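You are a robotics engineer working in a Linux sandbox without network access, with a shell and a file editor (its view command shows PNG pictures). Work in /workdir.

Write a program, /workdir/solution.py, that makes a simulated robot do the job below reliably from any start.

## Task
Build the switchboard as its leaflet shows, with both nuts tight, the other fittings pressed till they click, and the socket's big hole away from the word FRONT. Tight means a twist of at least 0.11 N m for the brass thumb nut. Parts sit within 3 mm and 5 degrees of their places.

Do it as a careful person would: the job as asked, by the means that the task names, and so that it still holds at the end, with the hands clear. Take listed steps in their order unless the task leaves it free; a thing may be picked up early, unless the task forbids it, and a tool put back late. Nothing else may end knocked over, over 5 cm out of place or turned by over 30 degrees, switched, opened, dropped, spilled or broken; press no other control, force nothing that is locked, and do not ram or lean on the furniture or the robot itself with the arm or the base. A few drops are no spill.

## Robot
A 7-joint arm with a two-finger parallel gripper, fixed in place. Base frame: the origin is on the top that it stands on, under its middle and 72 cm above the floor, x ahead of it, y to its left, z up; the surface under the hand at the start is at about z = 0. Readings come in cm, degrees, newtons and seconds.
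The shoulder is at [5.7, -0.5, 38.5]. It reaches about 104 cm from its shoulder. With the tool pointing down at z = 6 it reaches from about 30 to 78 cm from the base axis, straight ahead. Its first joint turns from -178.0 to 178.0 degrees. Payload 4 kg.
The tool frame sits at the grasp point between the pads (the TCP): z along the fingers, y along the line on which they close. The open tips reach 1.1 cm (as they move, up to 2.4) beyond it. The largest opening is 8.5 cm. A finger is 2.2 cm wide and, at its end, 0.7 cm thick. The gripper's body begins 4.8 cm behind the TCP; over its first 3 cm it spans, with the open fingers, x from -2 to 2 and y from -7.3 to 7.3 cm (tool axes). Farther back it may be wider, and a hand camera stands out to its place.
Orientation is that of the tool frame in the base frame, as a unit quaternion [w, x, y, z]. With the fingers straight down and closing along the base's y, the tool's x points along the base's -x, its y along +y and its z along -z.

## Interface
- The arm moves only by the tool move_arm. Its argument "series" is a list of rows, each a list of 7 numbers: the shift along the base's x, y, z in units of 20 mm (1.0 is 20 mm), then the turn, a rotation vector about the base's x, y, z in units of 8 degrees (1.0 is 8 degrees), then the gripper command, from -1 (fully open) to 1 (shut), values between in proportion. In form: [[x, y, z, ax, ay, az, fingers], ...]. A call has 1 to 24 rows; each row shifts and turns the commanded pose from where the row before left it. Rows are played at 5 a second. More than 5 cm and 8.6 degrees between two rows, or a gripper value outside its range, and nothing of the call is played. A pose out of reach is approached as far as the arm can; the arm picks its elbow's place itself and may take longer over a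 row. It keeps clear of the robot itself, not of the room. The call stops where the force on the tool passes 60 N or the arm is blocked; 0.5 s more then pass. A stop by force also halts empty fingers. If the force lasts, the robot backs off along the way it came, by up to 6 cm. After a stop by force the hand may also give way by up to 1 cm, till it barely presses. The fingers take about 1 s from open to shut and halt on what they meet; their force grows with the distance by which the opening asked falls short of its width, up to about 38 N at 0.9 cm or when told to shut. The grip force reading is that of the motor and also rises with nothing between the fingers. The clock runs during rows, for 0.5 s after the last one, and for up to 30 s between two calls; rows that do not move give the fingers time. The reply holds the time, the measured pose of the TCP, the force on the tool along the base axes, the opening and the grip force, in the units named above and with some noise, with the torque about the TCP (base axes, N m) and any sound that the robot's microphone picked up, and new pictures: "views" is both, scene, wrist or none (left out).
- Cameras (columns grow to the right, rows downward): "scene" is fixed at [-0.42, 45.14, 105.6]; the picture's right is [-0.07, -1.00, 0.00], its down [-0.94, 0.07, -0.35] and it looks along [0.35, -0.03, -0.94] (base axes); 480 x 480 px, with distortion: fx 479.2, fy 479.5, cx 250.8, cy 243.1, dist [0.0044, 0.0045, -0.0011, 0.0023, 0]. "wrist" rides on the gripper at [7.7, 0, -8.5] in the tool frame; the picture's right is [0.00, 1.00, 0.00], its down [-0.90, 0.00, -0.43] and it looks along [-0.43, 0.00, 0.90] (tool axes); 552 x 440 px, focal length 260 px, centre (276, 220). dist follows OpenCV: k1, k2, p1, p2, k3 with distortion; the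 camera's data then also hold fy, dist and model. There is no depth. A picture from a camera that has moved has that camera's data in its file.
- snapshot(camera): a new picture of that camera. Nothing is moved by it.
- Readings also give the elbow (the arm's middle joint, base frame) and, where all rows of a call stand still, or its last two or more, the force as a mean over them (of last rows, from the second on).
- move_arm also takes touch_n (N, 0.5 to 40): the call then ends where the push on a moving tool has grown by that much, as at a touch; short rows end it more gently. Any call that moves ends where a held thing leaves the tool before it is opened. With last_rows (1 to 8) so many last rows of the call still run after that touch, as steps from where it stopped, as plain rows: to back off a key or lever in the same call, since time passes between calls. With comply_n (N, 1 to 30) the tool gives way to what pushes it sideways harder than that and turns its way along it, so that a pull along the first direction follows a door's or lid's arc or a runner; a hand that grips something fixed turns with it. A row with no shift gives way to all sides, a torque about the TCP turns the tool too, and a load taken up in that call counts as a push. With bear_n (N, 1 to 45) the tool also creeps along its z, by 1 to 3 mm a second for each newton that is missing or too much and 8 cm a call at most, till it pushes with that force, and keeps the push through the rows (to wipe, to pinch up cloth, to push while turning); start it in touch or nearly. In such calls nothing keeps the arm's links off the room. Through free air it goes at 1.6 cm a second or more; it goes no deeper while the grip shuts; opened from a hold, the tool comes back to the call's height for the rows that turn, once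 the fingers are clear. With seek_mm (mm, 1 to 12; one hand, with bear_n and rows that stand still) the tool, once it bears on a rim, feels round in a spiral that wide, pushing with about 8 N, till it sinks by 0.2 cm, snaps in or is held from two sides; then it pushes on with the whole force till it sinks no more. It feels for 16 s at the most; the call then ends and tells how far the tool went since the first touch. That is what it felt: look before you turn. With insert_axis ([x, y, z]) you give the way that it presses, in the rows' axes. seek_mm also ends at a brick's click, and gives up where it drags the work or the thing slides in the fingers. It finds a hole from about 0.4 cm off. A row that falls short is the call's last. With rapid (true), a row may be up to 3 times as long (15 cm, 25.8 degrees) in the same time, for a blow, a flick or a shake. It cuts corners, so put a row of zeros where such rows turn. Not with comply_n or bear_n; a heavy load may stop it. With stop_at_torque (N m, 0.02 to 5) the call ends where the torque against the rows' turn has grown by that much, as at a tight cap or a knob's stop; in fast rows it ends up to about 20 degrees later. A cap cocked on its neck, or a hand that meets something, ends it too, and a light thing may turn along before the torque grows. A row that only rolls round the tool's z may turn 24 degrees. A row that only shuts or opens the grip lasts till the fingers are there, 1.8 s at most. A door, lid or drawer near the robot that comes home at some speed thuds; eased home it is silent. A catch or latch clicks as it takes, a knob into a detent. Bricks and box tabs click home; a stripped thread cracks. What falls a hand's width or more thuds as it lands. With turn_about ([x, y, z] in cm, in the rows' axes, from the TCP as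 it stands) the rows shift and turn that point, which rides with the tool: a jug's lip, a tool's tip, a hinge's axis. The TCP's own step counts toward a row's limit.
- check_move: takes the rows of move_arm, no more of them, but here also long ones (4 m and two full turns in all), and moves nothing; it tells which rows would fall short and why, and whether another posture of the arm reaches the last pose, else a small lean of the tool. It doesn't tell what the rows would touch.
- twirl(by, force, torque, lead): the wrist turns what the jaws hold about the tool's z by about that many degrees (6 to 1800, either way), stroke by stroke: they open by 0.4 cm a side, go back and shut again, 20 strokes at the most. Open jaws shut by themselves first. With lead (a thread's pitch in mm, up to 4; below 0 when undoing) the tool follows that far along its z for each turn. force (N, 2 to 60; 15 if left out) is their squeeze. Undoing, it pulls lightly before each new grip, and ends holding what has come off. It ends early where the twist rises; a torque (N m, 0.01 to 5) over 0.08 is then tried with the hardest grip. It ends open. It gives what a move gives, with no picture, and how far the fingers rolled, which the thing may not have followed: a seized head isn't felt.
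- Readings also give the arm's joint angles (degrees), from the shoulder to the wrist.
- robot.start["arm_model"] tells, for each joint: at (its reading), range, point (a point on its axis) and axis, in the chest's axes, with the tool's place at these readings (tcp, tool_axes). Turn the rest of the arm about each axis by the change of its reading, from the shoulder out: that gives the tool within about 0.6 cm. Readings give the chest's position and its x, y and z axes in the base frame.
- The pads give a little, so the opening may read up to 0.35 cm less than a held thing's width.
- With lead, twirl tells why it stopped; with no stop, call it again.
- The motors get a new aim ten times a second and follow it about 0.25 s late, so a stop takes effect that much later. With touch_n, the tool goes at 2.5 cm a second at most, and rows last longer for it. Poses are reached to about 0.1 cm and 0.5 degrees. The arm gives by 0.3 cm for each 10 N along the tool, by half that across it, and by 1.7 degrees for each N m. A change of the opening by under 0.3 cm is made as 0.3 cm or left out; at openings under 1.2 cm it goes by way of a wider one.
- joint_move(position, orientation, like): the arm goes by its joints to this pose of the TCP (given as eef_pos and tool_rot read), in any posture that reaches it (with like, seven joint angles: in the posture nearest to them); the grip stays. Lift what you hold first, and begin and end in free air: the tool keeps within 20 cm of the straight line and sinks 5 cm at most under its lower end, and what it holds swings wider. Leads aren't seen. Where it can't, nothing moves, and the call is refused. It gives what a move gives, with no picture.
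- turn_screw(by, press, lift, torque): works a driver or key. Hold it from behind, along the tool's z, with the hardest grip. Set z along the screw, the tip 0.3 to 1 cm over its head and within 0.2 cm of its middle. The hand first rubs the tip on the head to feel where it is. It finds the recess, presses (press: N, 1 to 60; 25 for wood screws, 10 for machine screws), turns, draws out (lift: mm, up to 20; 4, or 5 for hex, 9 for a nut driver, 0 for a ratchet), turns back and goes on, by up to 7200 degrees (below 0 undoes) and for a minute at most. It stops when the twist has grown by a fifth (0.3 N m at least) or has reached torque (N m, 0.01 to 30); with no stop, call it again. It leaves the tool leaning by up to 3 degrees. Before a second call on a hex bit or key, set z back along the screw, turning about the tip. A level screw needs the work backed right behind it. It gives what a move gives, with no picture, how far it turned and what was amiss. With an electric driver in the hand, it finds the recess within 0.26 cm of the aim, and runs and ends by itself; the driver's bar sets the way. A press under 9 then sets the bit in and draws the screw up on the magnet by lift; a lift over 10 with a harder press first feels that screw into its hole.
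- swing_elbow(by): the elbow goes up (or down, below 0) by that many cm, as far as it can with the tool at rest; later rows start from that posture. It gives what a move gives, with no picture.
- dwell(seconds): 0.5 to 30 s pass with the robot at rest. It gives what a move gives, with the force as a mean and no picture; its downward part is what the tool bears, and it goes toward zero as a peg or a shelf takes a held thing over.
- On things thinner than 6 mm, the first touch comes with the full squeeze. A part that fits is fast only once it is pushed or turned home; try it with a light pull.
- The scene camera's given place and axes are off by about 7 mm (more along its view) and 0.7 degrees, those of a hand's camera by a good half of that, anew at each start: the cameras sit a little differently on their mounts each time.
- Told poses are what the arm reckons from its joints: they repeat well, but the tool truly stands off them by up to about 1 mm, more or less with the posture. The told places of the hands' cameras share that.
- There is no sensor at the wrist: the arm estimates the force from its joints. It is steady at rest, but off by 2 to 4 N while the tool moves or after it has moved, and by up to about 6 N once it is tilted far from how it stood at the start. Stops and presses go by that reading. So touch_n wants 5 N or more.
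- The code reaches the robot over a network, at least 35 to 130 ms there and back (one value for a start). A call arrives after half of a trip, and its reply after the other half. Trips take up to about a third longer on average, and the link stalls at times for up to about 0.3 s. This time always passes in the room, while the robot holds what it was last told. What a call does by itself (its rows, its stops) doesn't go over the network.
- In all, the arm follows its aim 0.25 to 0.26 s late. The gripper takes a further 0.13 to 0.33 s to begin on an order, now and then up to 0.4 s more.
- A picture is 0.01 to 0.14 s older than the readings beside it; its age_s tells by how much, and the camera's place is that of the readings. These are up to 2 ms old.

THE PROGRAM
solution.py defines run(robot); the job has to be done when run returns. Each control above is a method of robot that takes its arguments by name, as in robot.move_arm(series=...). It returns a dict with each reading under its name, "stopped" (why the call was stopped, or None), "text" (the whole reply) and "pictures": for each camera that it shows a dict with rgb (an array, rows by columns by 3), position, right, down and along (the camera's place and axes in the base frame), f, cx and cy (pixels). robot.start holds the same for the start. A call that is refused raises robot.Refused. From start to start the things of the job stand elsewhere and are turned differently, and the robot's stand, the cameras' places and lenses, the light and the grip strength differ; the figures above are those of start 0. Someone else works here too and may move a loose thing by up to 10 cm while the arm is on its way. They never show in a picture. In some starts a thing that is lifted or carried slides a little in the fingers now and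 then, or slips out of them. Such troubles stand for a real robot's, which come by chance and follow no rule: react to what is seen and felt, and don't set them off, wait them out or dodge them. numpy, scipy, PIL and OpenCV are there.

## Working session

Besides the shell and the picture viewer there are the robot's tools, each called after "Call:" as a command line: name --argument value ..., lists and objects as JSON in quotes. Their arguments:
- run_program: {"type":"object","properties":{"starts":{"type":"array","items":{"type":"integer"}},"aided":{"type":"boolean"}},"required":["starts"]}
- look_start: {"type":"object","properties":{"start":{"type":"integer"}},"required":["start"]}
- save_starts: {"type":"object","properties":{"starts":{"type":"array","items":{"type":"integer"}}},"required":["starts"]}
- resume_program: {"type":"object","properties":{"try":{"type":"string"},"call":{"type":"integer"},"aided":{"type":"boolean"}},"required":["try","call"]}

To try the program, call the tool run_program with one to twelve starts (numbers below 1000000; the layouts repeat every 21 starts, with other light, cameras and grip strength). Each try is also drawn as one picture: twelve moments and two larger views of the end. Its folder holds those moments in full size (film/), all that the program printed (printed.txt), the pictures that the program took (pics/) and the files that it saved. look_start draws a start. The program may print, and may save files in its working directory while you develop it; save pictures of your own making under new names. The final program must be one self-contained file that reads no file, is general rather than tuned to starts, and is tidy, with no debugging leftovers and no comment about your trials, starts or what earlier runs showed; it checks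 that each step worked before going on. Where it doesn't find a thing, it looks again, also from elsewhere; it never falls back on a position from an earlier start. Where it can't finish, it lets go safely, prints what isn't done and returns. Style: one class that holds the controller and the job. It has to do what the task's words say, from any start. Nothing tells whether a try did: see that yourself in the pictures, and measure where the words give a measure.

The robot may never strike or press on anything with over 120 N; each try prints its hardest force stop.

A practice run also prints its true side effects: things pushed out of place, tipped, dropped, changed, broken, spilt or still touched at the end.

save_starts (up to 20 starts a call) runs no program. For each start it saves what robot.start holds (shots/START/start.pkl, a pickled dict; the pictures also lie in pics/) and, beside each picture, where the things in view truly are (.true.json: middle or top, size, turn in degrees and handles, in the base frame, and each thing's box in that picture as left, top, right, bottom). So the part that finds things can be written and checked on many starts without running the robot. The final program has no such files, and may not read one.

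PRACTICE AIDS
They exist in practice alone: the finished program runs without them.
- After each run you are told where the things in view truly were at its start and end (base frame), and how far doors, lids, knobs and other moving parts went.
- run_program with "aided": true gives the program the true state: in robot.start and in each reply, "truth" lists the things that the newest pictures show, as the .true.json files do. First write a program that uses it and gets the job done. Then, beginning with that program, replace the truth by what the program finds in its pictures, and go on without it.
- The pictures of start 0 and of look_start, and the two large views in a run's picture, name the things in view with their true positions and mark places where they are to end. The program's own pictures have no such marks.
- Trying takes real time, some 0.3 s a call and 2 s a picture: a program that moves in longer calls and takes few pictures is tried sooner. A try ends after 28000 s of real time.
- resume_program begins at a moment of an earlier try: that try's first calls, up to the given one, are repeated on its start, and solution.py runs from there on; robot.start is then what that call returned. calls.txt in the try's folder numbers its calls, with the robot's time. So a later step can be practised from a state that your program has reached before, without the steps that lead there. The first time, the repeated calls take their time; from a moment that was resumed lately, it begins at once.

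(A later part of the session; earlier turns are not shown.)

```bash
cd /workdir && sed -n 278,346p src/g_job.py; cat src/e_search.py
```

```text
            across = turn(Z * bearing(place - SHOULDER)) @ Y
            pictures = [self.look_from(place + 28 * Z + side * across, place) for side in (-7, 7)]
            self.follow_assembly(pictures)
            self.take_stock(pictures, place, 24, tumbled=True)
            if self.candidates(kind):
                return
        raise RuntimeError(f'the {kind} is not in sight')

    def recognise(self, part):
        """Measures a part from close by; if it isn't there any more, looks round it and returns None."""
        pictures, others = [self.picture()], self.scenery(but=part)
        masks = [unexplained(pictures[0], others)]
        self.forget(part)
        seen = new_thing(part.kind, part.pose)
        fit_edges(pictures, [seen], ON_TABLE, others, reaches=(7, 4, 3, 2))
        appraise(pictures, masks, seen)
        if part.kind in LONG:
            seen.trust = seen.agreement + min(seen.quality, .6) - seen.crowding
        else:
            rival = identify(pictures, masks, others, middle_of(part), family_of(part.kind), bool(seen.trust < LIKELY))
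            if rival and (seen.trust < LIKELY or merit(rival) > merit(seen) * 1.03 or rival.kind != seen.kind):
                seen = rival
        if seen.trust > LIKELY - .2 * (part.kind == 'nut'):
            self.loose.append(seen)
            return seen
        self.last_seen = part
        self.take_stock(pictures, middle_of(part), 14)
        return None

    def follow_assembly(self, pictures):
        """Measures the base and the grid anew, as they slide a little under the work; tells whether they are there."""
        roots = [root for root in (self.base, self.grid) if root]
        before = [root.pose for root in roots]
        fit_edges(pictures, roots, ASSEMBLY_SPREAD, [self.held] if self.held else [], reaches=(5, 3, 2))
        there = max(root.agreement for root in roots) > .35
        for root, old in zip(roots, before):
            new = level(*root.pose[:2, 3], RIM * (root is self.grid), bearing(root.pose[:3, 0])) if there else old
            move_thing(root, new @ inv(root.pose))
        return there

    # ----- Taking and setting down

    def seats(self, kind, x, hold):
        """The tool's poses that put a part, held so, home."""
        carrier = self.base if kind in ('terminal', 'grid', 'nut') else self.grid
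        home = carrier.pose @ level(x, 0, HANDLING[kind].seat - carrier.pose[2, 3])
        return np.array([home @ level(0, 0, 0, spin) for spin in (ANY_WAY if kind in ROUND else ONE_WAY)]) @ inv(hold)

    def seat_costs(self, kind, seats, opening):
        way = HANDLING[kind]
        high = seats + pose(np.zeros((3, 3)), Z * (way.hover - way.seat + 2)) - np.diag([0, 0, 0, 1])
        return (np.maximum(strain(seats), strain(high))
                + squeeze_cost(clearance(seats, opening, self.distances, []), 2))

    def plan_grasp(self, part, x, but=None):
        """The best way to take a part: so that it can be fitted, else so that it can be set down better."""
        grasps = grasps_of(part)
        tools = np.array([grasp.tool for grasp in grasps])
        holds = np.array([grasp.hold for grasp in grasps])
        starts = np.array([backed_off(tool) for tool in tools])
        costs = (np.maximum(strain(tools), strain(starts)) + [abs(grasp.pitch) / 6 + abs(grasp.skew) for grasp in grasps]
                 + norm((polar(starts) - polar(self.aim[None]))[:, 3:], axis=1) / 30)
        costs[(costs > 50 + costs.min()) | (table_room(tools, OPEN) < .6) | (strain(tools) >= 50)] = np.inf
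        onward = rest_costs(part.kind, holds, OPEN).min(1)
        for index in np.flatnonzero(costs < np.inf):
            grasp = grasps[index]
            if grasp.final:
                cost = self.seat_costs(part.kind, self.seats(part.kind, x, grasp.hold), grasp.opening).min()
                grasp.final = cost < 50

# ---------------------------------------------------------------------------------------------
# Searching the table

ON_TABLE = (1., 1., .02, .1, .1, 10.)
LIKELY, SURE = .6, .9
UPRIGHT = (0, 0, 0)
ON_SIDE = (0, 87, 0)


def plan_view(pictures, layers, centre, radius, height, cell, method=cv2.INTER_LINEAR):
    """Samples each picture's layer on a level square grid; NaN where the picture doesn't show it."""
    span = np.arange(-radius, radius + cell / 2, cell, dtype=np.float32)
    points = np.dstack([*np.meshgrid(span + centre[0], span + centre[1]), np.full((len(span),) * 2, height)])
    return points, np.array([sample(layer.astype(np.float32), project(picture, points), np.nan, method)
                             for picture, layer in zip(pictures, layers)])


def mean_known(values):
    known = ~np.isnan(values)
    return np.where(known, values, 0).sum(0) / np.maximum(known.sum(0), 1)


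def best_views(pictures, masks, point, count=3):
    """The pictures, with their masks, that show a point from nearest."""
    near = [(scale_at(picture, point) * in_view(picture, point + 2.5 * np.array([X, -X, Y, -Y, 0 * Z])).mean() ** 2
             * -(point - picture.camera[:3, 3])[2] / norm(point - picture.camera[:3, 3]) ** 2, index)
            for index, picture in enumerate(pictures)]
    near = sorted(near, reverse=True)
    chosen = [index for worth, index in near[:count] if worth > .25 * near[0][0]]
    return [pictures[index] for index in chosen], [masks[index] for index in chosen]


def find_long(kind, pictures, others, centre, radius, lift=0.):
    """Finds the base, the grid or the cover lying level at some height."""
    shape, cell = SHAPES[kind], .5
    colour = {'base': WHITE, 'grid': GREY, 'cover': BROWN}[kind]
    solids = np.flatnonzero(shape.colours == colour)
    masks = [unexplained(picture, others) for picture in pictures]
    layers = [np.where(mask, EVIDENCE[colour][picture.tone], np.nan) for picture, mask in zip(pictures, masks)]
    points, views = plan_view(pictures, layers, centre, radius + 16, lift + shape.high[solids, 2].max(), cell)
    evidence = mean_known(views).astype(np.float32)
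    span = np.arange(-32, 32.1, 1 / 3) * cell
    local = np.dstack(np.meshgrid(span, span)).reshape(-1, 2)
    own = inside(local, shape.low[solids, :2] - 1e-3, shape.high[solids, :2] + 1e-3)
    around = inside(local, shape.low[solids, :2] - 1.5, shape.high[solids, :2] + 1.5) & ~own
    pattern = (own / own.sum() - around / around.sum()).reshape(len(span), -1).astype(np.float32)
    yaws = range(0, 180, 4)
    turned = [cv2.warpAffine(pattern, cv2.getRotationMatrix2D((96, 96), -yaw, 1), pattern.shape) for yaw in yaws]
    fits = np.array([cv2.matchTemplate(evidence, cv2.blur(image, (3, 3))[::3, ::3].copy(), cv2.TM_CCORR)
                     for image in turned])
    best, points, found = fits.max(0), points[32:-32, 32:-32], []
    while len(found) < 5 and best.max() > 0 and not any(thing.trust > SURE for thing in found):
        peak = np.unravel_index(best.argmax(), best.shape)
        best[norm(points - points[peak], axis=2) < 10] = 0
        yaw = yaws[fits[:, peak[0], peak[1]].argmax()]
        views = best_views(pictures, masks, points[peak], 4)
        if views[0]:
            thing = match(*views, [new_thing(kind, level(*points[peak][:2], lift, yaw + flip + change))
                                   for flip in (0, 180)[:1 + (kind == 'grid')] for change in (-3, -1.5, 0, 1.5, 3)], 1.2)[0]
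            fit_edges(views[0], [thing], ON_TABLE, others)
            found.append(appraise(*views, thing))
    return max(found, key=lambda thing: thing.trust, default=None)


def find_spots(pictures, masks, centre, radius, lift=0.):
    """The middles of small patches that are not table in any picture and have table round them."""
    cell = .3
    layers = [np.where(mask, FOREIGN[picture.tone], np.nan) for picture, mask in zip(pictures, masks)]
    points, views = plan_view(pictures, layers, centre, radius + 6, lift + .8, cell)
    least = np.fmin.reduce(views, 0)
    solid = np.nan_to_num(least + mean_known(views)).astype(np.float32) / 2
    distance = norm(np.indices((37, 37)) - 18, axis=0) * cell
    ring = ((distance > 4.2) & (distance < 5.4)).astype(np.float32)
    blob = cv2.GaussianBlur(solid, (0, 0), 2) + cv2.GaussianBlur(solid, (0, 0), 5)
    bare = cv2.filter2D(np.where(np.isnan(least), .5, 1 - least).astype(np.float32), -1, ring / ring.sum())
    peaks = (blob == cv2.dilate(blob, np.ones((11, 11), np.uint8))) & (blob > .5) & (bare > .5)
    return [point for point in points[peaks] if norm(point[:2] - centre[:2]) <= radius]


def poses_to_try(kind, tumbled):
    """The tilts in which a part can lie, each with the turns about the vertical that look different."""
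    half, full = range(0, 180, 15), range(0, 360, 15)
    if kind in ROUND:
        return [(UPRIGHT, [0])] + [((90, 0, 0), full)] * tumbled + [((180, 0, 0), [0])] * (tumbled and kind == 'knob')
    if kind in NARROW:
        return [(ON_SIDE, full), (UPRIGHT, half)] + [((84, 0, 0), full), ((180, 0, 0), half)] * tumbled
    upright = {'terminal': half, 'regulator': range(0, 90, 15), 'socket': full}[kind]
    side = 90 if kind == 'terminal' else 85
    return [(UPRIGHT, upright)] + [((side, 0, 0), full), ((0, side, 0), full), ((180, 0, 0), half)] * tumbled


def read_face(pictures, thing):
    """Tells an upright socket, and which way it faces, from the regulator by its three holes."""
    holes = np.array([(0, 1.1, 3.6), (-.95, -.7, 3.6), (.95, -.7, 3.6)])
    face = np.array([(x, y, 3.6) for x in np.linspace(-1.8, 1.8, 7) for y in np.linspace(-1.8, 1.8, 7)])
    turns = [thing.pose @ level(0, 0, 0, yaw) for yaw in (0, 90, 180, 270)]
    plain = [np.median(np.nan_to_num(brightness(picture, apply(thing.pose, face)), nan=5)) for picture in pictures]
    depth = [mean_known(np.array([tone - brightness(picture, apply(frame, holes))
                                  for picture, tone in zip(pictures, plain)])).min() for frame in turns]
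    if max(depth) > .3:
        return new_thing('socket', turns[int(np.argmax(depth))])
    return new_thing('regulator', thing.pose)


def lettering(pictures, base, side):
    """How much darker the base's board is where the word FRONT would be on this side; NaN if out of sight."""
    strip = np.array([(x, side * y, 1.2) for x in np.linspace(-1.2, 1.2, 13) for y in (3.2, 3.45, 3.7)])
    darkness = []
    for picture in pictures:
        word, left, right = (brightness(picture, apply(base.pose, strip + X * x)).mean() for x in (0, -3, 3))
        if not hidden(apply(base.pose, strip + Z * .05), picture.camera[:3, 3], base).any():
            darkness.append(np.fmin(left, right) - word)
    return np.fmax.reduce(darkness + [np.nan])


def merit(thing):
    return thing.score * (thing.agreement + 1)


def identify(pictures, masks, others, point, kinds, tumbled=False, lift=0.):
    """Tells which of some kinds of part lies at a point, and how; None if none does."""
    pictures, masks = best_views(pictures, masks, point)
    if not pictures:
        return None
    _, (tones,) = plan_view(pictures[:1], [np.where(masks[0], pictures[0].tone, 0)], point, 2.6, point[2], .2,
                            cv2.INTER_NEAREST)
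    present = (EVIDENCE[:, np.nan_to_num(tones).astype(int)] > .4).sum((1, 2)) * .04 > .6
    guesses = [new_thing(kind, level(*point[:2], lift, yaw) @ resting(kind, tilt))
               for kind in kinds if present[SHAPES[kind].colours[int(kind in NARROW + WIDE and not tumbled)]]
               for tilt, yaws in poses_to_try(kind, tumbled) for yaw in yaws]
    if not guesses:
        return None
    guesses = match(pictures[:2], masks, guesses, 2.)
    if appraise(pictures, masks, guesses[0]).quality < .1 or guesses[0].crowding > .5:
        return None
    finalists = []
    for guess in guesses[:16]:
        if len(finalists) < 5 and not any(guess.kind == other.kind and norm(guess.pose[:3, 2] - other.pose[:3, 2]) < .4
                                          for other in finalists):
            finalists.append(guess)
    for index, guess in enumerate(finalists):
        fit_edges(pictures, [guess], ON_TABLE, others, reaches=(3, 2, 2))
        if guess.kind in WIDE and guess.pose[2, 2] > .9:
            guess = finalists[index] = read_face(pictures, guess)
            fit_edges(pictures, [guess], ON_TABLE, others, reaches=(2,))
        appraise(pictures, masks, guess)
    return max(finalists, key=merit)
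```

```bash
cd /workdir && cat src/b_shapes.py; cat tracer.py build.py
```

```text
# ---------------------------------------------------------------------------------------------
# The shapes of the parts: stacks of upright prisms with a colour each

WOOD, WHITE, DARK, GREY, ORANGE, RED, BRASS, BROWN, ANY = range(9)
SLOT = 2.35
FLOOR, RIM, GRID_TOP, STUD_TOP, FACE_TOP = 1.65, 5.6, 6.4, 7.4, 7.8
STUD_X = 12.4
BODY = 2.2


def block(length, width, bottom, top, colour, x=0., y=0.):
    corners = np.array([[-1, -1], [1, -1], [1, 1], [-1, 1]]) * [length / 2, width / 2] + [x, y]
    return SimpleNamespace(outline=corners, bottom=bottom, top=top, colour=colour)


def disc(diameter, bottom, top, colour, x=0., y=0.):
    sides = 16 if diameter > 1 else 8
    angles = (np.arange(sides) + .5) * 2 * np.pi / sides
    corners = np.c_[np.cos(angles), np.sin(angles)] * diameter / 2 / np.cos(np.pi / sides) ** .7 + [x, y]
    return SimpleNamespace(outline=corners, bottom=bottom, top=top, colour=colour)


def frame_of(length, width, window_length, window_width, bottom, top, colour):
    rail, end = (width - window_width) / 2, (length - window_length) / 2
    return ([block(end, width, bottom, top, colour, x=side * (length - end) / 2) for side in (-1, 1)]
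            + [block(window_length, rail, bottom, top, colour, y=side * (width - rail) / 2) for side in (-1, 1)])


def module(slots, colour=WHITE):
    return [block(slots * SLOT - .3, 4., 0, BODY, DARK), block(slots * SLOT - .05 * slots, 4.5, BODY, 3.6, colour)]


def inside(points, low, high):
    return ((points[:, None] > low) & (points[:, None] < high)).all(2).any(1)


def build_shape(solids):
    """The faces, short pieces of edge and bounding boxes of a list of prisms; flat ones are marks."""
    faces, pieces, low, high = [], [], [], []
    for index, solid in enumerate(solids):
        count = len(solid.outline)
        lower, upper = (np.c_[solid.outline, np.full(count, z)] for z in (solid.bottom, solid.top))
        normals = np.cross(np.roll(upper, -1, 0) - upper, Z)
        normals /= norm(normals, axis=1, keepdims=True)
        low.append(lower.min(0))
        high.append(upper.max(0))
        edges = []
        for i, j in zip(range(count), np.roll(range(count), -1)):
            if solid.top == solid.bottom:
                edges.append((upper[i], upper[j], Z, Z, False))
                continue
            faces.append((np.array([lower[i], lower[j], upper[j], upper[i]]), normals[i], index))
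            edges += [(upper[i], upper[j], Z, normals[i], False), (lower[i], lower[j], -Z, normals[i], False),
                      (lower[j], upper[j], normals[i], normals[j], count > 4)]
        faces += [(upper, Z, index)] + [(lower, -Z, index)] * (solid.top > solid.bottom)
        for start, end, first, second, smooth in edges:
            length = norm(end - start)
            cuts = np.linspace(0, 1, 1 + int(np.ceil(length / (.8 if length < 6 else 1.5))))
            along = start + (end - start) * (cuts if count > 4 else .06 + .88 * cuts)[:, None]
            pieces += [(a, b, first, second, smooth, index) for a, b in zip(along, along[1:])]
    low, high = np.array(low), np.array(high)
    start, end, first, second, smooth, owner = map(np.array, zip(*pieces))
    boxy = np.array([len(solid.outline) == 4 for solid in solids])
    covered = [inside((start + end) / 2 + .03 * way, low[boxy], high[boxy])
               for way in (first - second, second - first, first + second)]
    keep = ~(covered[0] | covered[1]) | covered[2]
    return SimpleNamespace(
        normals=np.array([face[1] for face in faces]), face_owner=np.array([face[2] for face in faces]),
        face_start=np.cumsum([0] + [len(face[0]) for face in faces]), low=low, high=high, boxy=boxy, colours=np.array([solid.colour for solid in solids]),
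        start=start[keep], end=end[keep], first=first[keep], second=second[keep], smooth=smooth[keep],
        owner=owner[keep], middle=(low.min(0) + high.max(0)) / 2, size=high.max(0) - low.min(0),
        corners=np.vstack([face[0] for face in faces]))


SOLIDS = {
    'base': [block(32, 8.4, 0, 1.2, ANY), block(21.9, 4.8, 1.2, FLOOR, WHITE),
             *frame_of(28.2, 5.6, 21.9, 4.8, 1.2, RIM, WHITE),
             *[disc(.42, RIM, STUD_TOP, ANY, x=x) for x in (-STUD_X, STUD_X)]],
    'grid': [*frame_of(28, 5.5, 9 * SLOT - .24, 4.06, 0, .8, GREY),
             *[block(.24, 4.06, 0, .8, GREY, x=(bar - 4.5) * SLOT) for bar in (1, 2, 3, 5, 6, 8)],
             *[disc(.6, .8, .8, DARK, x=x) for x in (-STUD_X, STUD_X)]],
    'cover': frame_of(28.6, 5.8, 21.26, 4.68, 0, 1.3, BROWN),
    'terminal': [block(5.4, 2.2, 0, 1.5, ORANGE),
                 *[disc(.65, 1.5, 1.5, BRASS, x, y) for x in (-1.8, 0, 1.8) for y in (-.52, .52)]],
    'nut': [disc(2.08, 0, .9, BRASS), disc(.52, .9, .9, DARK)],
    'rocker': [*module(1), block(1.85, 3.8, 3.6, 3.82, WHITE)],
    'indicator': [*module(1), block(1.4, 2.9, 3.6, 3.78, RED)],
    'charger': module(1, DARK),
    'regulator': [*module(2), disc(.55, 3.6, 4.7, ANY),
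                  *[disc(.24, 3.6, 3.6, DARK, 1.87 * np.cos(a), 1.87 * np.sin(a)) for a in np.arange(8) * np.pi / 4]],
    'socket': [*module(2), disc(.72, 3.6, 3.6, DARK, 0, 1.1), *[disc(.55, 3.6, 3.6, DARK, x, -.7) for x in (-.95, .95)]],
    'knob': [disc(2.8, 0, 1.5, GREY)],
}
SHAPES = {kind: build_shape(solids) for kind, solids in SOLIDS.items()}
ROUND = ('nut', 'knob')
LONG = ('base', 'grid', 'cover')
NARROW = ('rocker', 'indicator', 'charger')
WIDE = ('regulator', 'socket')


@lru_cache(None)
def resting(kind, tilt):
    """The pose in which a part, tilted by this rotation vector, lies on the table with its middle over the origin."""
    frame = pose(turn(tilt))
    middle = apply(frame, SHAPES[kind].middle)
    return shifted(frame, [-middle[0], -middle[1], -apply(frame, SHAPES[kind].corners)[:, 2].min()])


# ----- development tracing (not part of the final program)
import pickle as _pickle, time as _time, traceback as _tb
np.set_printoptions(precision=2, suppress=True, linewidth=200)
_STD = ('t:', 'eef_pos', 'tool_rot', 'ft_force', 'mean force', 'moment', 'grip_width', 'finger_force', 'joint', 'elbow', 'chest', 'truth')
def _d(v):
    if isinstance(v, SimpleNamespace) and hasattr(v, 'kind'):
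        R = v.pose[:3, :3]
        return f"{v.kind}{middle_of(v)} y{bearing(R[:, 0]) if abs(R[2, 2]) > .7 else bearing(R[:, 2]):.1f} up{R[2, 2]:.2f} ag{v.agreement:.2f} tr{v.trust:.2f}"
    if isinstance(v, SimpleNamespace) and hasattr(v, 'skew'):
        return f"grasp{polar(v.tool[None])[0].round(0)} fin{int(v.final)} p{v.pitch} sk{v.skew} w{v.width:.1f} c{v.cost:.0f}"
    if isinstance(v, np.ndarray) and v.shape == (4, 4): return f"P{v[:3, 3]}{polar(v[None])[0, 3:].round(0)}"
    if isinstance(v, SimpleNamespace): return 'pic'
    if isinstance(v, list): return f'[{len(v)}]'
    return str(v)
class _Robot:
    def __init__(s, robot, out):
        s.r, s.start, s.Refused, s.n, s.out, s.log = robot, robot.start, robot.Refused, 0, out, []
    def __getattr__(s, name):
        def f(**k):
            o = getattr(s.r, name)(**k); s.n += 1
            s.log.append((name, k, {a: ({c: {d: e for d, e in p.items() if d != 'rgb'} for c, p in b.items()} if a == 'pictures' else b) for a, b in o.items()}))
            extra = ' | '.join(l for l in o['text'].split('\n') if not l.startswith(_STD))
            if name == 'check_move':
                if 'every row' not in extra: s.out(f'  #{s.n} check {extra[:230]}')
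            elif extra or set(k) - {'series', 'views'}:
                s.out(f"  #{s.n} {name[:5]} {dict((a, b) for a, b in k.items() if a in ('touch_n', 'seek_mm'))} z{o['eef_pos'][2]} F{o['ft_force']} w{o['grip_width']} {extra.replace('the commanded pose now lies on the row', '')[:200]}")
            return o
        return f
class Traced(SwitchboardBuilder):
    def __init__(s, robot):
        s.lines = []; s.depth = 0
        super().__init__(_Robot(robot, s.say))
    def say(s, text): s.lines.append(text)
    def dump(s):
        open('trace.txt', 'w').write('\n'.join(s.lines) + '\n'); _pickle.dump(s.robot.log, open('calls.pkl', 'wb'))
def _wrap(name, extra=None):
    inner = getattr(SwitchboardBuilder, name)
    def f(s, *a, **k):
        if name == 'plan_grasp' and s.held: return inner(s, *a, **k)
        if name == 'complete': s.say(f'===== {a} t={s.reply["t"]}')
        try: r = inner(s, *a, **k)
        except RuntimeError as e:
            if not hasattr(e, 'told'): s.say(f'!! #{s.robot.n} t{s.reply["t"]:.0f} {name}: {e}'); e.told = 1
            raise
        s.say(f'#{s.robot.n} t{s.reply["t"]:.0f} {name}({", ".join(map(_d, a)) if name not in ("plan_grasp", "take", "insert", "press_home", "recognise", "travel") else ""}) -> {_d(r)} {extra(s, *a) if extra else ""}')
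        if name == 'complete': s.dump()
        return r
    setattr(Traced, name, f)
def _hold(s, *a):
    h = s.grasp.hold; return f'{h[:3, 3]} rot{np.degrees(h[:3, 2] * [1, 1, 0])}'
for _n, _e in dict(complete=None, plan_grasp=None, recognise=None, take=lambda s, *a: f"w{s.reply['grip_width']} " + (_hold(s) if s.held else ''),
                   plan_set_down=None, search=None, unwind=None, find_assembly=None, tighten=None, press_home=None,
                   travel=lambda s, *a: f"{_d(s.tool)} q{np.round(s.reply['joint angles']).astype(int)}",
                   settle=lambda s, g: f'err{(s.tool - g)[:3, 3]}{turn_between(g, s.tool)}',
                   insert=lambda s, k, seat: f'left{(s.tool - seat)[:3, 3]}', push=None,
                   measure_hold=lambda s, *a: _hold(s) + f' {_d(s.held)}',
                   follow_assembly=lambda s, *a: _d(s.base) + (' ' + _d(s.grid) if s.grid else ''),
                   calibrate=lambda s, *a: f'{s.lens[:3, 3]} {turn_between(np.eye(4), s.lens)}',
                   take_stock=lambda s, *a: '\n    ' + '\n    '.join([_d(p) for p in s.loose] + ['hint ' + _d(p) for p in s.hints[:6]])).items():
    _wrap(_n, _e)
ATTEMPTS = 3
def run(robot):
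    b = Traced(robot)
    b.steps = [s for s in b.steps if not ONLY or s[0] in ONLY]
    if ONLY:
        b.missing = lambda kind: sum(st[0] in family_of(kind) for st in b.steps + [s for s in LEAFLET if s[0] not in ONLY]) - sum(p.kind in family_of(kind) for p in b.loose)
    try: b.build()
    except Exception: print(_tb.format_exc()[-1500:]); b.say(_tb.format_exc())
    print('t', b.reply['t'], 'calls', b.robot.n); b.dump()
"""python3 build.py [final | kinds...]"""
import os,sys
s=''.join(open('/workdir/src/'+f).read() for f in sorted(os.listdir('/workdir/src')) if f.endswith('.py'))
if sys.argv[1:]!=['final']: s+=f'\nONLY = {sys.argv[1:]!r}\n'+open('/workdir/tracer.py').read()
open('/workdir/solution.py','w').write(s); compile(s,'solution.py','exec'); print(len(s.split('\n')),'lines')
```

```bash
cd /workdir && cat src/d_vision.py
```

```text
# ---------------------------------------------------------------------------------------------
# Colours. A pixel is described by log green, log red/green and log green/blue, each less the
# table's value. Every row is one look of a material: its share, mean and spread.

LOOKS = np.array([
    (WOOD, .65, -.05, 0, 0, .2, .025, .075), (WOOD, .22, -.45, .04, .1, .25, .035, .09),
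    (WOOD, .04, -1.1, .12, .15, .4, .07, .16), (WOOD, .09, .15, -.03, -.15, .15, .03, .08),
    (WHITE, .6, .33, -.21, -.57, .24, .03, .07), (WHITE, .27, -.1, -.17, -.48, .27, .04, .08),
    (WHITE, .13, -.42, -.11, -.36, .35, .05, .11),
    (DARK, .55, -.76, -.21, -.6, .27, .04, .08), (DARK, .45, -1.4, -.06, -.3, .45, .1, .22),
    (GREY, .75, 0, -.23, -.62, .2, .03, .07), (GREY, .25, -.7, -.15, -.47, .44, .05, .11),
    (ORANGE, .65, -.1, .35, .56, .25, .06, .27), (ORANGE, .35, -.8, .55, .88, .3, .11, .28),
    (RED, .45, -1.7, 1.15, -.13, .4, .25, .2), (RED, .55, -.9, .6, -.25, .4, .25, .25),
    (BRASS, .45, -.2, .06, .72, .22, .04, .18), (BRASS, .3, -.8, .23, .88, .4, .1, .3),
    (BRASS, .17, .16, .01, .5, .2, .035, .15), (BRASS, .08, .6, -.15, 0, .15, .08, .3),
    (BROWN, .75, -.42, .04, -.29, .23, .055, .11), (BROWN, .25, -1.3, .2, -.05, .42, .09, .22),
])
TONE_LOW, TONE_STEP, TONE_COUNT = np.array([-2.6, -.45, -1.]), np.array([.1, .02, .04]), np.array([38, 80, 60])


def colour_tables():
    """For each tone: the evidence for each colour against the background, and the chance that it is not the table."""
    tones = (TONE_LOW + TONE_STEP * np.indices(TONE_COUNT).reshape(3, -1).T).astype(np.float32)
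    density = np.full((ANY, len(tones)), .003, np.float32)
    for colour, share, *look in LOOKS:
        mean, spread = np.array(look[:3]), np.array(look[3:])
        density[int(colour)] += share * np.exp(-.5 * (((tones - mean) / spread) ** 2).sum(1)) / spread.prod() / 15.7
    other = .25 * density[1:].mean(0)
    background = .75 * density[WOOD] + other
    foreign = other / background
    evidence = np.clip(np.log(density / background), -2, 2) / 2
    evidence[WOOD] = -.6 * foreign
    return np.vstack([evidence, 0 * foreign]).astype(np.float32), foreign.astype(np.float32)


EVIDENCE, FOREIGN = colour_tables()


def table_tone(tones, guess=None):
    """The tone of the table's wood among a picture's pixels."""
    tones = tones[::4, ::4].reshape(-1, 3)
    if guess is None:
        warm = tones[(tones[:, 2] > .45) & (tones[:, 1] > .08) & (tones[:, 0] > 4)]
        guess = np.median(warm if len(warm) else tones, 0)
    for _ in range(3):
        near = tones[(np.abs(tones - guess) < (.6, .05, .15)).all(1)]
        if len(near) > 600:
            guess = np.array([np.percentile(near[:, 0], 60), *np.median(near[:, 1:], 0)])
    return guess


def tones_of(rgb):
    red, green, blue = cv2.split(np.log(cv2.GaussianBlur(rgb.astype(np.float32), (0, 0), .6) + 6))
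    return cv2.merge([green, red - green, green - blue])


# ---------------------------------------------------------------------------------------------
# Pictures


def develop(shot, tool, opening, lens, wood):
    """Prepares a picture of the hand's camera for measuring."""
    left, _, right = np.linalg.svd(np.array([shot['right'], shot['down'], shot['along']]).T)
    rgb = np.asarray(shot['rgb'])
    tones = tones_of(rgb)
    wood = table_tone(tones, wood)
    steps = np.clip(np.rint((tones - (wood + TONE_LOW).astype(np.float32)) / TONE_STEP.astype(np.float32)),
                    0, TONE_COUNT - 1).astype(np.int32)
    picture = SimpleNamespace(
        shot=shot, rgb=rgb, wood=wood, tool=tool, opening=opening, told=pose(left @ right, shot['position']),
        focal=shot['f'], centre=np.array([shot['cx'], shot['cy']]) - .5,
        tone=(steps[..., 0] * TONE_COUNT[1] + steps[..., 1]) * TONE_COUNT[2] + steps[..., 2])
    mount(picture, lens)
    return picture


def mount(picture, lens):
    """Corrects the camera's told place by its measured offset, and masks the fingers."""
    picture.camera = picture.told @ lens
    picture.inverse = inv(picture.camera)
    hand = np.zeros(picture.tone.shape, np.uint8)
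    for (half, outline), side in product(finger_pieces(picture.opening), (-1, 1)):
        corners = apply(picture.tool, [(x, side * y, z) for x in (-half, half) for y, z in outline])
        cv2.fillConvexPoly(hand, cv2.convexHull(subpixels(project(picture, corners))), 1, shift=4)
    hand[-16:] = 1
    picture.clear = cv2.dilate(hand, np.ones((5, 5), np.uint8)) == 0


def project(picture, points):
    local = apply(picture.inverse, points)
    return local[..., :2] / np.maximum(local[..., 2:], .5) * picture.focal + picture.centre


def scale_at(picture, point):
    """Pixels per cm at a point."""
    return picture.focal / max(apply(picture.inverse, point)[2], .5)


def sample(image, pixels, outside=0., method=cv2.INTER_LINEAR):
    """An image's values at an array of pixels with two leading axes."""
    return cv2.remap(image, pixels.astype(np.float32), None, method, borderValue=outside)


def in_view(picture, points, margin=0):
    pixels = np.rint(project(picture, points)).astype(int)
    size = np.array(picture.clear.shape[::-1])
    within = ((pixels >= margin) & (pixels < size - margin)).all(-1) & (apply(picture.inverse, points)[..., 2] > 3)
    pixels = np.clip(pixels, 0, size - 1)
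    return within & picture.clear[pixels[..., 1], pixels[..., 0]]


def subpixels(pixels):
    return np.rint(np.clip(pixels, -3e4, 3e4) * 16).astype(np.int32)


def paint(image, picture, thing, origin=(0, 0), zoom=1.):
    """Draws a thing's colour numbers into an image whose corner lies at a pixel of the picture."""
    shape = thing.shape
    eye = (picture.camera[:3, 3] - thing.pose[:3, 3]) @ thing.pose[:3, :3]
    depth = np.maximum(shape.low[:, 2] - eye[2], eye[2] - shape.high[:, 2])[shape.face_owner]
    pixels = subpixels((project(picture, apply(thing.pose, shape.corners)) - origin + .5) * zoom - .5)
    facing = ((eye - shape.corners[shape.face_start[:-1]]) * shape.normals).sum(1) > 0
    order = np.lexsort((shape.normals[:, 2], -depth))
    for face in order[facing[order]]:
        cv2.fillConvexPoly(image, pixels[shape.face_start[face]:shape.face_start[face + 1]],
                           int(shape.colours[shape.face_owner[face]]), shift=4)
    return image


def window(picture, things, margin, zoom):
    """A magnified window on some things: its corner in the picture and, for each of its pixels, the picture's pixel."""
    pixels = project(picture, np.vstack([apply(thing.pose, thing.shape.corners) for thing in things]))
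    low = np.clip(pixels.min(0) - margin, -60, 600)
    size = np.ceil((np.clip(pixels.max(0) + margin, low + 2, 620) - low) * zoom).astype(int)
    return low, np.dstack(np.meshgrid(*[(np.arange(n) + .5) / zoom - .5 for n in size])) + low


def unexplained(picture, things, margin=2):
    """The pixels that show neither the fingers nor one of these things."""
    image = np.zeros(picture.clear.shape, np.uint8)
    for thing in things:
        if (apply(picture.inverse @ thing.pose, thing.shape.corners)[:, 2] > 2).all():
            paint(image, picture, thing)
    return picture.clear & (cv2.dilate(image, np.ones((2 * margin + 1,) * 2, np.uint8)) == 0)


def new_thing(kind, frame):
    return SimpleNamespace(kind=kind, shape=SHAPES[kind], pose=frame, agreement=0., trust=0., riders=[])


def move_thing(thing, motion):
    for member in [thing, *thing.riders]:
        member.pose = motion @ member.pose


def middle_of(thing):
    return apply(thing.pose, thing.shape.middle)


# ---------------------------------------------------------------------------------------------
# Matching a part's colours to pictures


def match(pictures, masks, guesses, radius):
    """Slides each guessed thing over the table, up to a radius, to where its colours fit the pictures best.

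    All guesses lie at about one place. They come back best first.
    """
    centre = middle_of(guesses[0])
    span = np.linspace(-radius, radius, 2 * int(radius / .24) + 1)
    offsets = np.array([(x, y, 0) for x in span for y in span if np.hypot(x, y) < 1.1 * radius])
    totals = np.zeros((len(guesses), len(offsets)), np.float32)
    for picture, mask in zip(pictures, masks):
        scale = scale_at(picture, centre)
        zoom = 5 / scale
        low, lookup = window(picture, guesses[::len(guesses) // 12 + 1], .8 * scale, zoom)
        images = np.array([paint(np.zeros(lookup.shape[:2], np.uint8), picture, guess, low, zoom) for guess in guesses])
        near = np.array([cv2.dilate(image, np.ones((5, 5), np.uint8)) > 0 for image in images])
        slides = project(picture, centre + offsets) - project(picture, centre)
        for colour in range(ANY):
            chosen = (images == colour) & near
            used = chosen.any(0)
            if used.any():
                patches = sample(EVIDENCE[colour][picture.tone] * mask, lookup[used] + slides[:, None])
                totals += chosen[:, used].astype(np.float32) @ patches.T
    for guess, total in zip(guesses, totals):
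        guess.pose, guess.score = shifted(guess.pose, offsets[total.argmax()]), total.max()
    return sorted(guesses, key=lambda guess: -guess.score)


def appraise(pictures, masks, thing):
    """Rates how well a thing's colours fit the pictures.

    score: the evidence in square cm; quality: its mean over the thing; sight: the share of the
    thing in view; crowding: the share of its surroundings that is neither table nor explained.
    """
    score = area = whole = rim_score = rim_area = 0
    for picture, mask in zip(pictures, masks):
        scale = scale_at(picture, middle_of(thing))
        low, lookup = window(picture, [thing], .6 * scale, 12 / scale)
        image = paint(np.zeros(lookup.shape[:2], np.uint8), picture, thing, low, 12 / scale)
        tone = sample(picture.tone.astype(np.float32), lookup, method=cv2.INTER_NEAREST).astype(int)
        shown = sample(mask.astype(np.uint8), lookup, method=cv2.INTER_NEAREST) > 0
        rim = (cv2.dilate(image, np.ones((11, 11), np.uint8)) > 0) & (image == 0) & shown
        own = (image > 0) & (image != ANY)
        score += EVIDENCE[image[own & shown], tone[own & shown]].sum()
        area += (own & shown).sum()
        whole += own.sum()
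        rim_score += FOREIGN[tone[rim]].sum()
        rim_area += rim.sum()
    thing.score, thing.quality = (score - .6 * rim_score) / 144 / len(pictures), score / (area + 1)
    thing.sight, thing.crowding = area / (whole + 1), rim_score / (rim_area + 1)
    thing.trust = min(thing.quality, .6) + thing.agreement - thing.crowding - 2 * max(0, .6 - thing.sight)
    return thing


def brightness(picture, points):
    """The log brightness at some points; NaN at those out of view."""
    values = sample(picture.rgb, project(picture, points)[None])[0, :, 1]
    return np.where(in_view(picture, points), np.log(values + 6.), np.nan)


# ---------------------------------------------------------------------------------------------
# Fitting a part's edges to pictures


def hidden(points, eye, thing, skip=None):
    """Which points a thing's boxes hide from an eye; each point's own box may be skipped."""
    frame, shape = inv(thing.pose), thing.shape
    start = apply(frame, points)[:, None]
    ray = apply(frame, eye) - start + 1e-9
    margin = np.where(shape.boxy, .015, .08 * (shape.high - shape.low)[:, 0])[:, None] * [1, 1, 0] + [0, 0, .015]
    near, far = (shape.low + margin - start) / ray, (shape.high - margin - start) / ray
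    enter, leave = np.minimum(near, far).max(2), np.maximum(near, far).min(2)
    hit = (leave > np.maximum(enter, 0)) & (enter < 1) & (shape.high[:, 2] > shape.low[:, 2])
    if skip is not None:
        hit[np.arange(len(points)), skip] = False
    return hit.any(1)


def find_edges(picture, thing, others, reach):
    """Looks up to some pixels across each visible piece of a thing's edges for the edge in the picture.

    Returns the pieces' middles in the thing's frame, the pixels found, the directions across and weights.
    """
    shape, eye = thing.shape, picture.camera[:3, 3]
    middle = (shape.start + shape.end) / 2
    ray = apply(inv(thing.pose), eye) - middle
    first, second = (ray * shape.first).sum(1) > 0, (ray * shape.second).sum(1) > 0
    points = apply(thing.pose, middle)
    use = np.where(shape.smooth, first != second, first | second) & in_view(picture, points, 5)
    use[use] = ~hidden(points[use], eye, thing, shape.owner[use])
    for other in others:
        if other is not thing and use.any():
            use[use] = ~hidden(points[use], eye, other)
    start, end = (project(picture, apply(thing.pose, ends[use])) for ends in (shape.start, shape.end))
    if not len(start):
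        return np.zeros((0, 3)), start, start, np.zeros(0)
    along = end - start
    length = norm(along, axis=1) + 1e-9
    across = along[:, ::-1] * [-1, 1] / length[:, None]
    steps = np.arange(-reach - 1, reach + 1.01, .5)
    pixels = (start[:, None, None] + np.linspace(.1, .9, 5)[:, None, None] * along[:, None, None]
              + steps[:, None] * across[:, None, None]).reshape(-1, len(steps), 2)
    profile = sample(picture.rgb, pixels, method=cv2.INTER_CUBIC).reshape(len(start), 5, -1, 3).mean(1)
    profile = profile @ np.array([[.3, .5, .2], [1.2, -1.2, 0], [0, 1.2, -1.2]]).T * 120 / np.exp(picture.wood[0])
    slope = norm(profile[:, 2:] - profile[:, :-2], axis=2)
    steps = steps[2:-2]
    peak = (slope[:, 1:-1] >= slope[:, :-2]) & (slope[:, 1:-1] > slope[:, 2:])
    centre = project(picture, points[use])
    inner = project(picture, apply(thing.pose, (shape.low + shape.high)[shape.owner[use]] / 2)) - centre
    inward = np.sign((inner * across).sum(1))[:, None]
    beside = np.rint(centre[:, None] + (steps + 1.5 * inward)[..., None] * across[:, None]).astype(int)
    beside = np.clip(beside, 0, np.array(picture.tone.shape[::-1]) - 1)
    own = EVIDENCE[shape.colours[shape.owner[use]][:, None], picture.tone[beside[..., 1], beside[..., 0]]]
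    appeal = peak * np.sqrt(slope[:, 1:-1]) * np.exp(-(steps / reach) ** 2) * (1.6 + own)
    rows, best = np.arange(len(start)), appeal.argmax(1)
    before, top, after = (slope[rows, best + k] for k in range(3))
    offset = steps[best] + np.clip(.25 * (before - after) / np.minimum(before - 2 * top + after, -1e-6), -.5, .5)
    weight = np.clip((top - 3) / 15, 0, 1) * (appeal.max(1) > 0) * np.minimum(length / 6, 1)
    return middle[use], centre + offset[:, None] * across, across, weight


def fit_edges(pictures, things, spread, others=(), axes=np.eye(3), reaches=(4, 3, 2, 2), lens=None):
    """Moves things, each with its riders, till their edges lie on those of the pictures.

    spread: how far they are expected to be off, as shifts and turns along some axes. Given a lens,
    the camera's offset is fitted along with them, and returned.
    """
    count = 6 * len(things)
    stiffness = 1 / np.r_[np.tile(spread, len(things)), [1e-6] * 6 if lens is None else [.7] * 3 + [1.] * 3] ** 2
    moved = np.zeros(count + 6)
    members = [(index, member) for index, thing in enumerate(things) for member in [thing, *thing.riders]]
    scenery = [*others, *[member for _, member in members]]
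    for reach in reaches:
        found = [(picture, index, member, find_edges(picture, member, scenery, reach))
                 for picture in pictures for index, member in members]
        for _ in range(3):
            hessian, gradient = np.diag(stiffness), stiffness * moved
            agreeing, total = np.zeros((2, len(things)))
            for picture, index, member, (local, pixels, across, weight) in found:
                points = apply(member.pose, local)
                seen = apply(picture.inverse, points)
                miss = ((project(picture, points) - pixels) * across).sum(1)
                slope = np.c_[across, -(across * seen[:, :2]).sum(1) / seen[:, 2]] * picture.focal / seen[:, 2:]
                push = slope @ picture.camera[:3, :3].T
                jacobian = np.zeros((len(miss), count + 6))
                jacobian[:, 6 * index:6 * index + 6] = np.c_[
                    push @ axes, np.radians(np.cross(points - middle_of(things[index]), push)) @ axes]
                jacobian[:, count:] = -np.c_[slope, np.radians(np.cross(seen, slope))]
                belief = weight / (1 + (miss / max(.5, reach / 4)) ** 2)
                hessian += jacobian.T @ (jacobian * belief[:, None])
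                gradient += jacobian.T @ (belief * miss)
                agreeing[index] += (weight * (np.abs(miss) < 1)).sum()
                total[index] += np.minimum(1, weight + .3).sum()
            step = -np.linalg.solve(hessian, gradient)
            moved += step
            for index, thing in enumerate(things):
                pivot = pose(axes, middle_of(thing))
                move_thing(thing, pivot @ nudge(step[6 * index:6 * index + 6]) @ inv(pivot))
                thing.agreement = agreeing[index] / (total[index] + 1)
            if lens is not None:
                lens = lens @ nudge(step[count:])
                for picture in pictures:
                    picture.camera = picture.told @ lens
                    picture.inverse = inv(picture.camera)
    return lens
```

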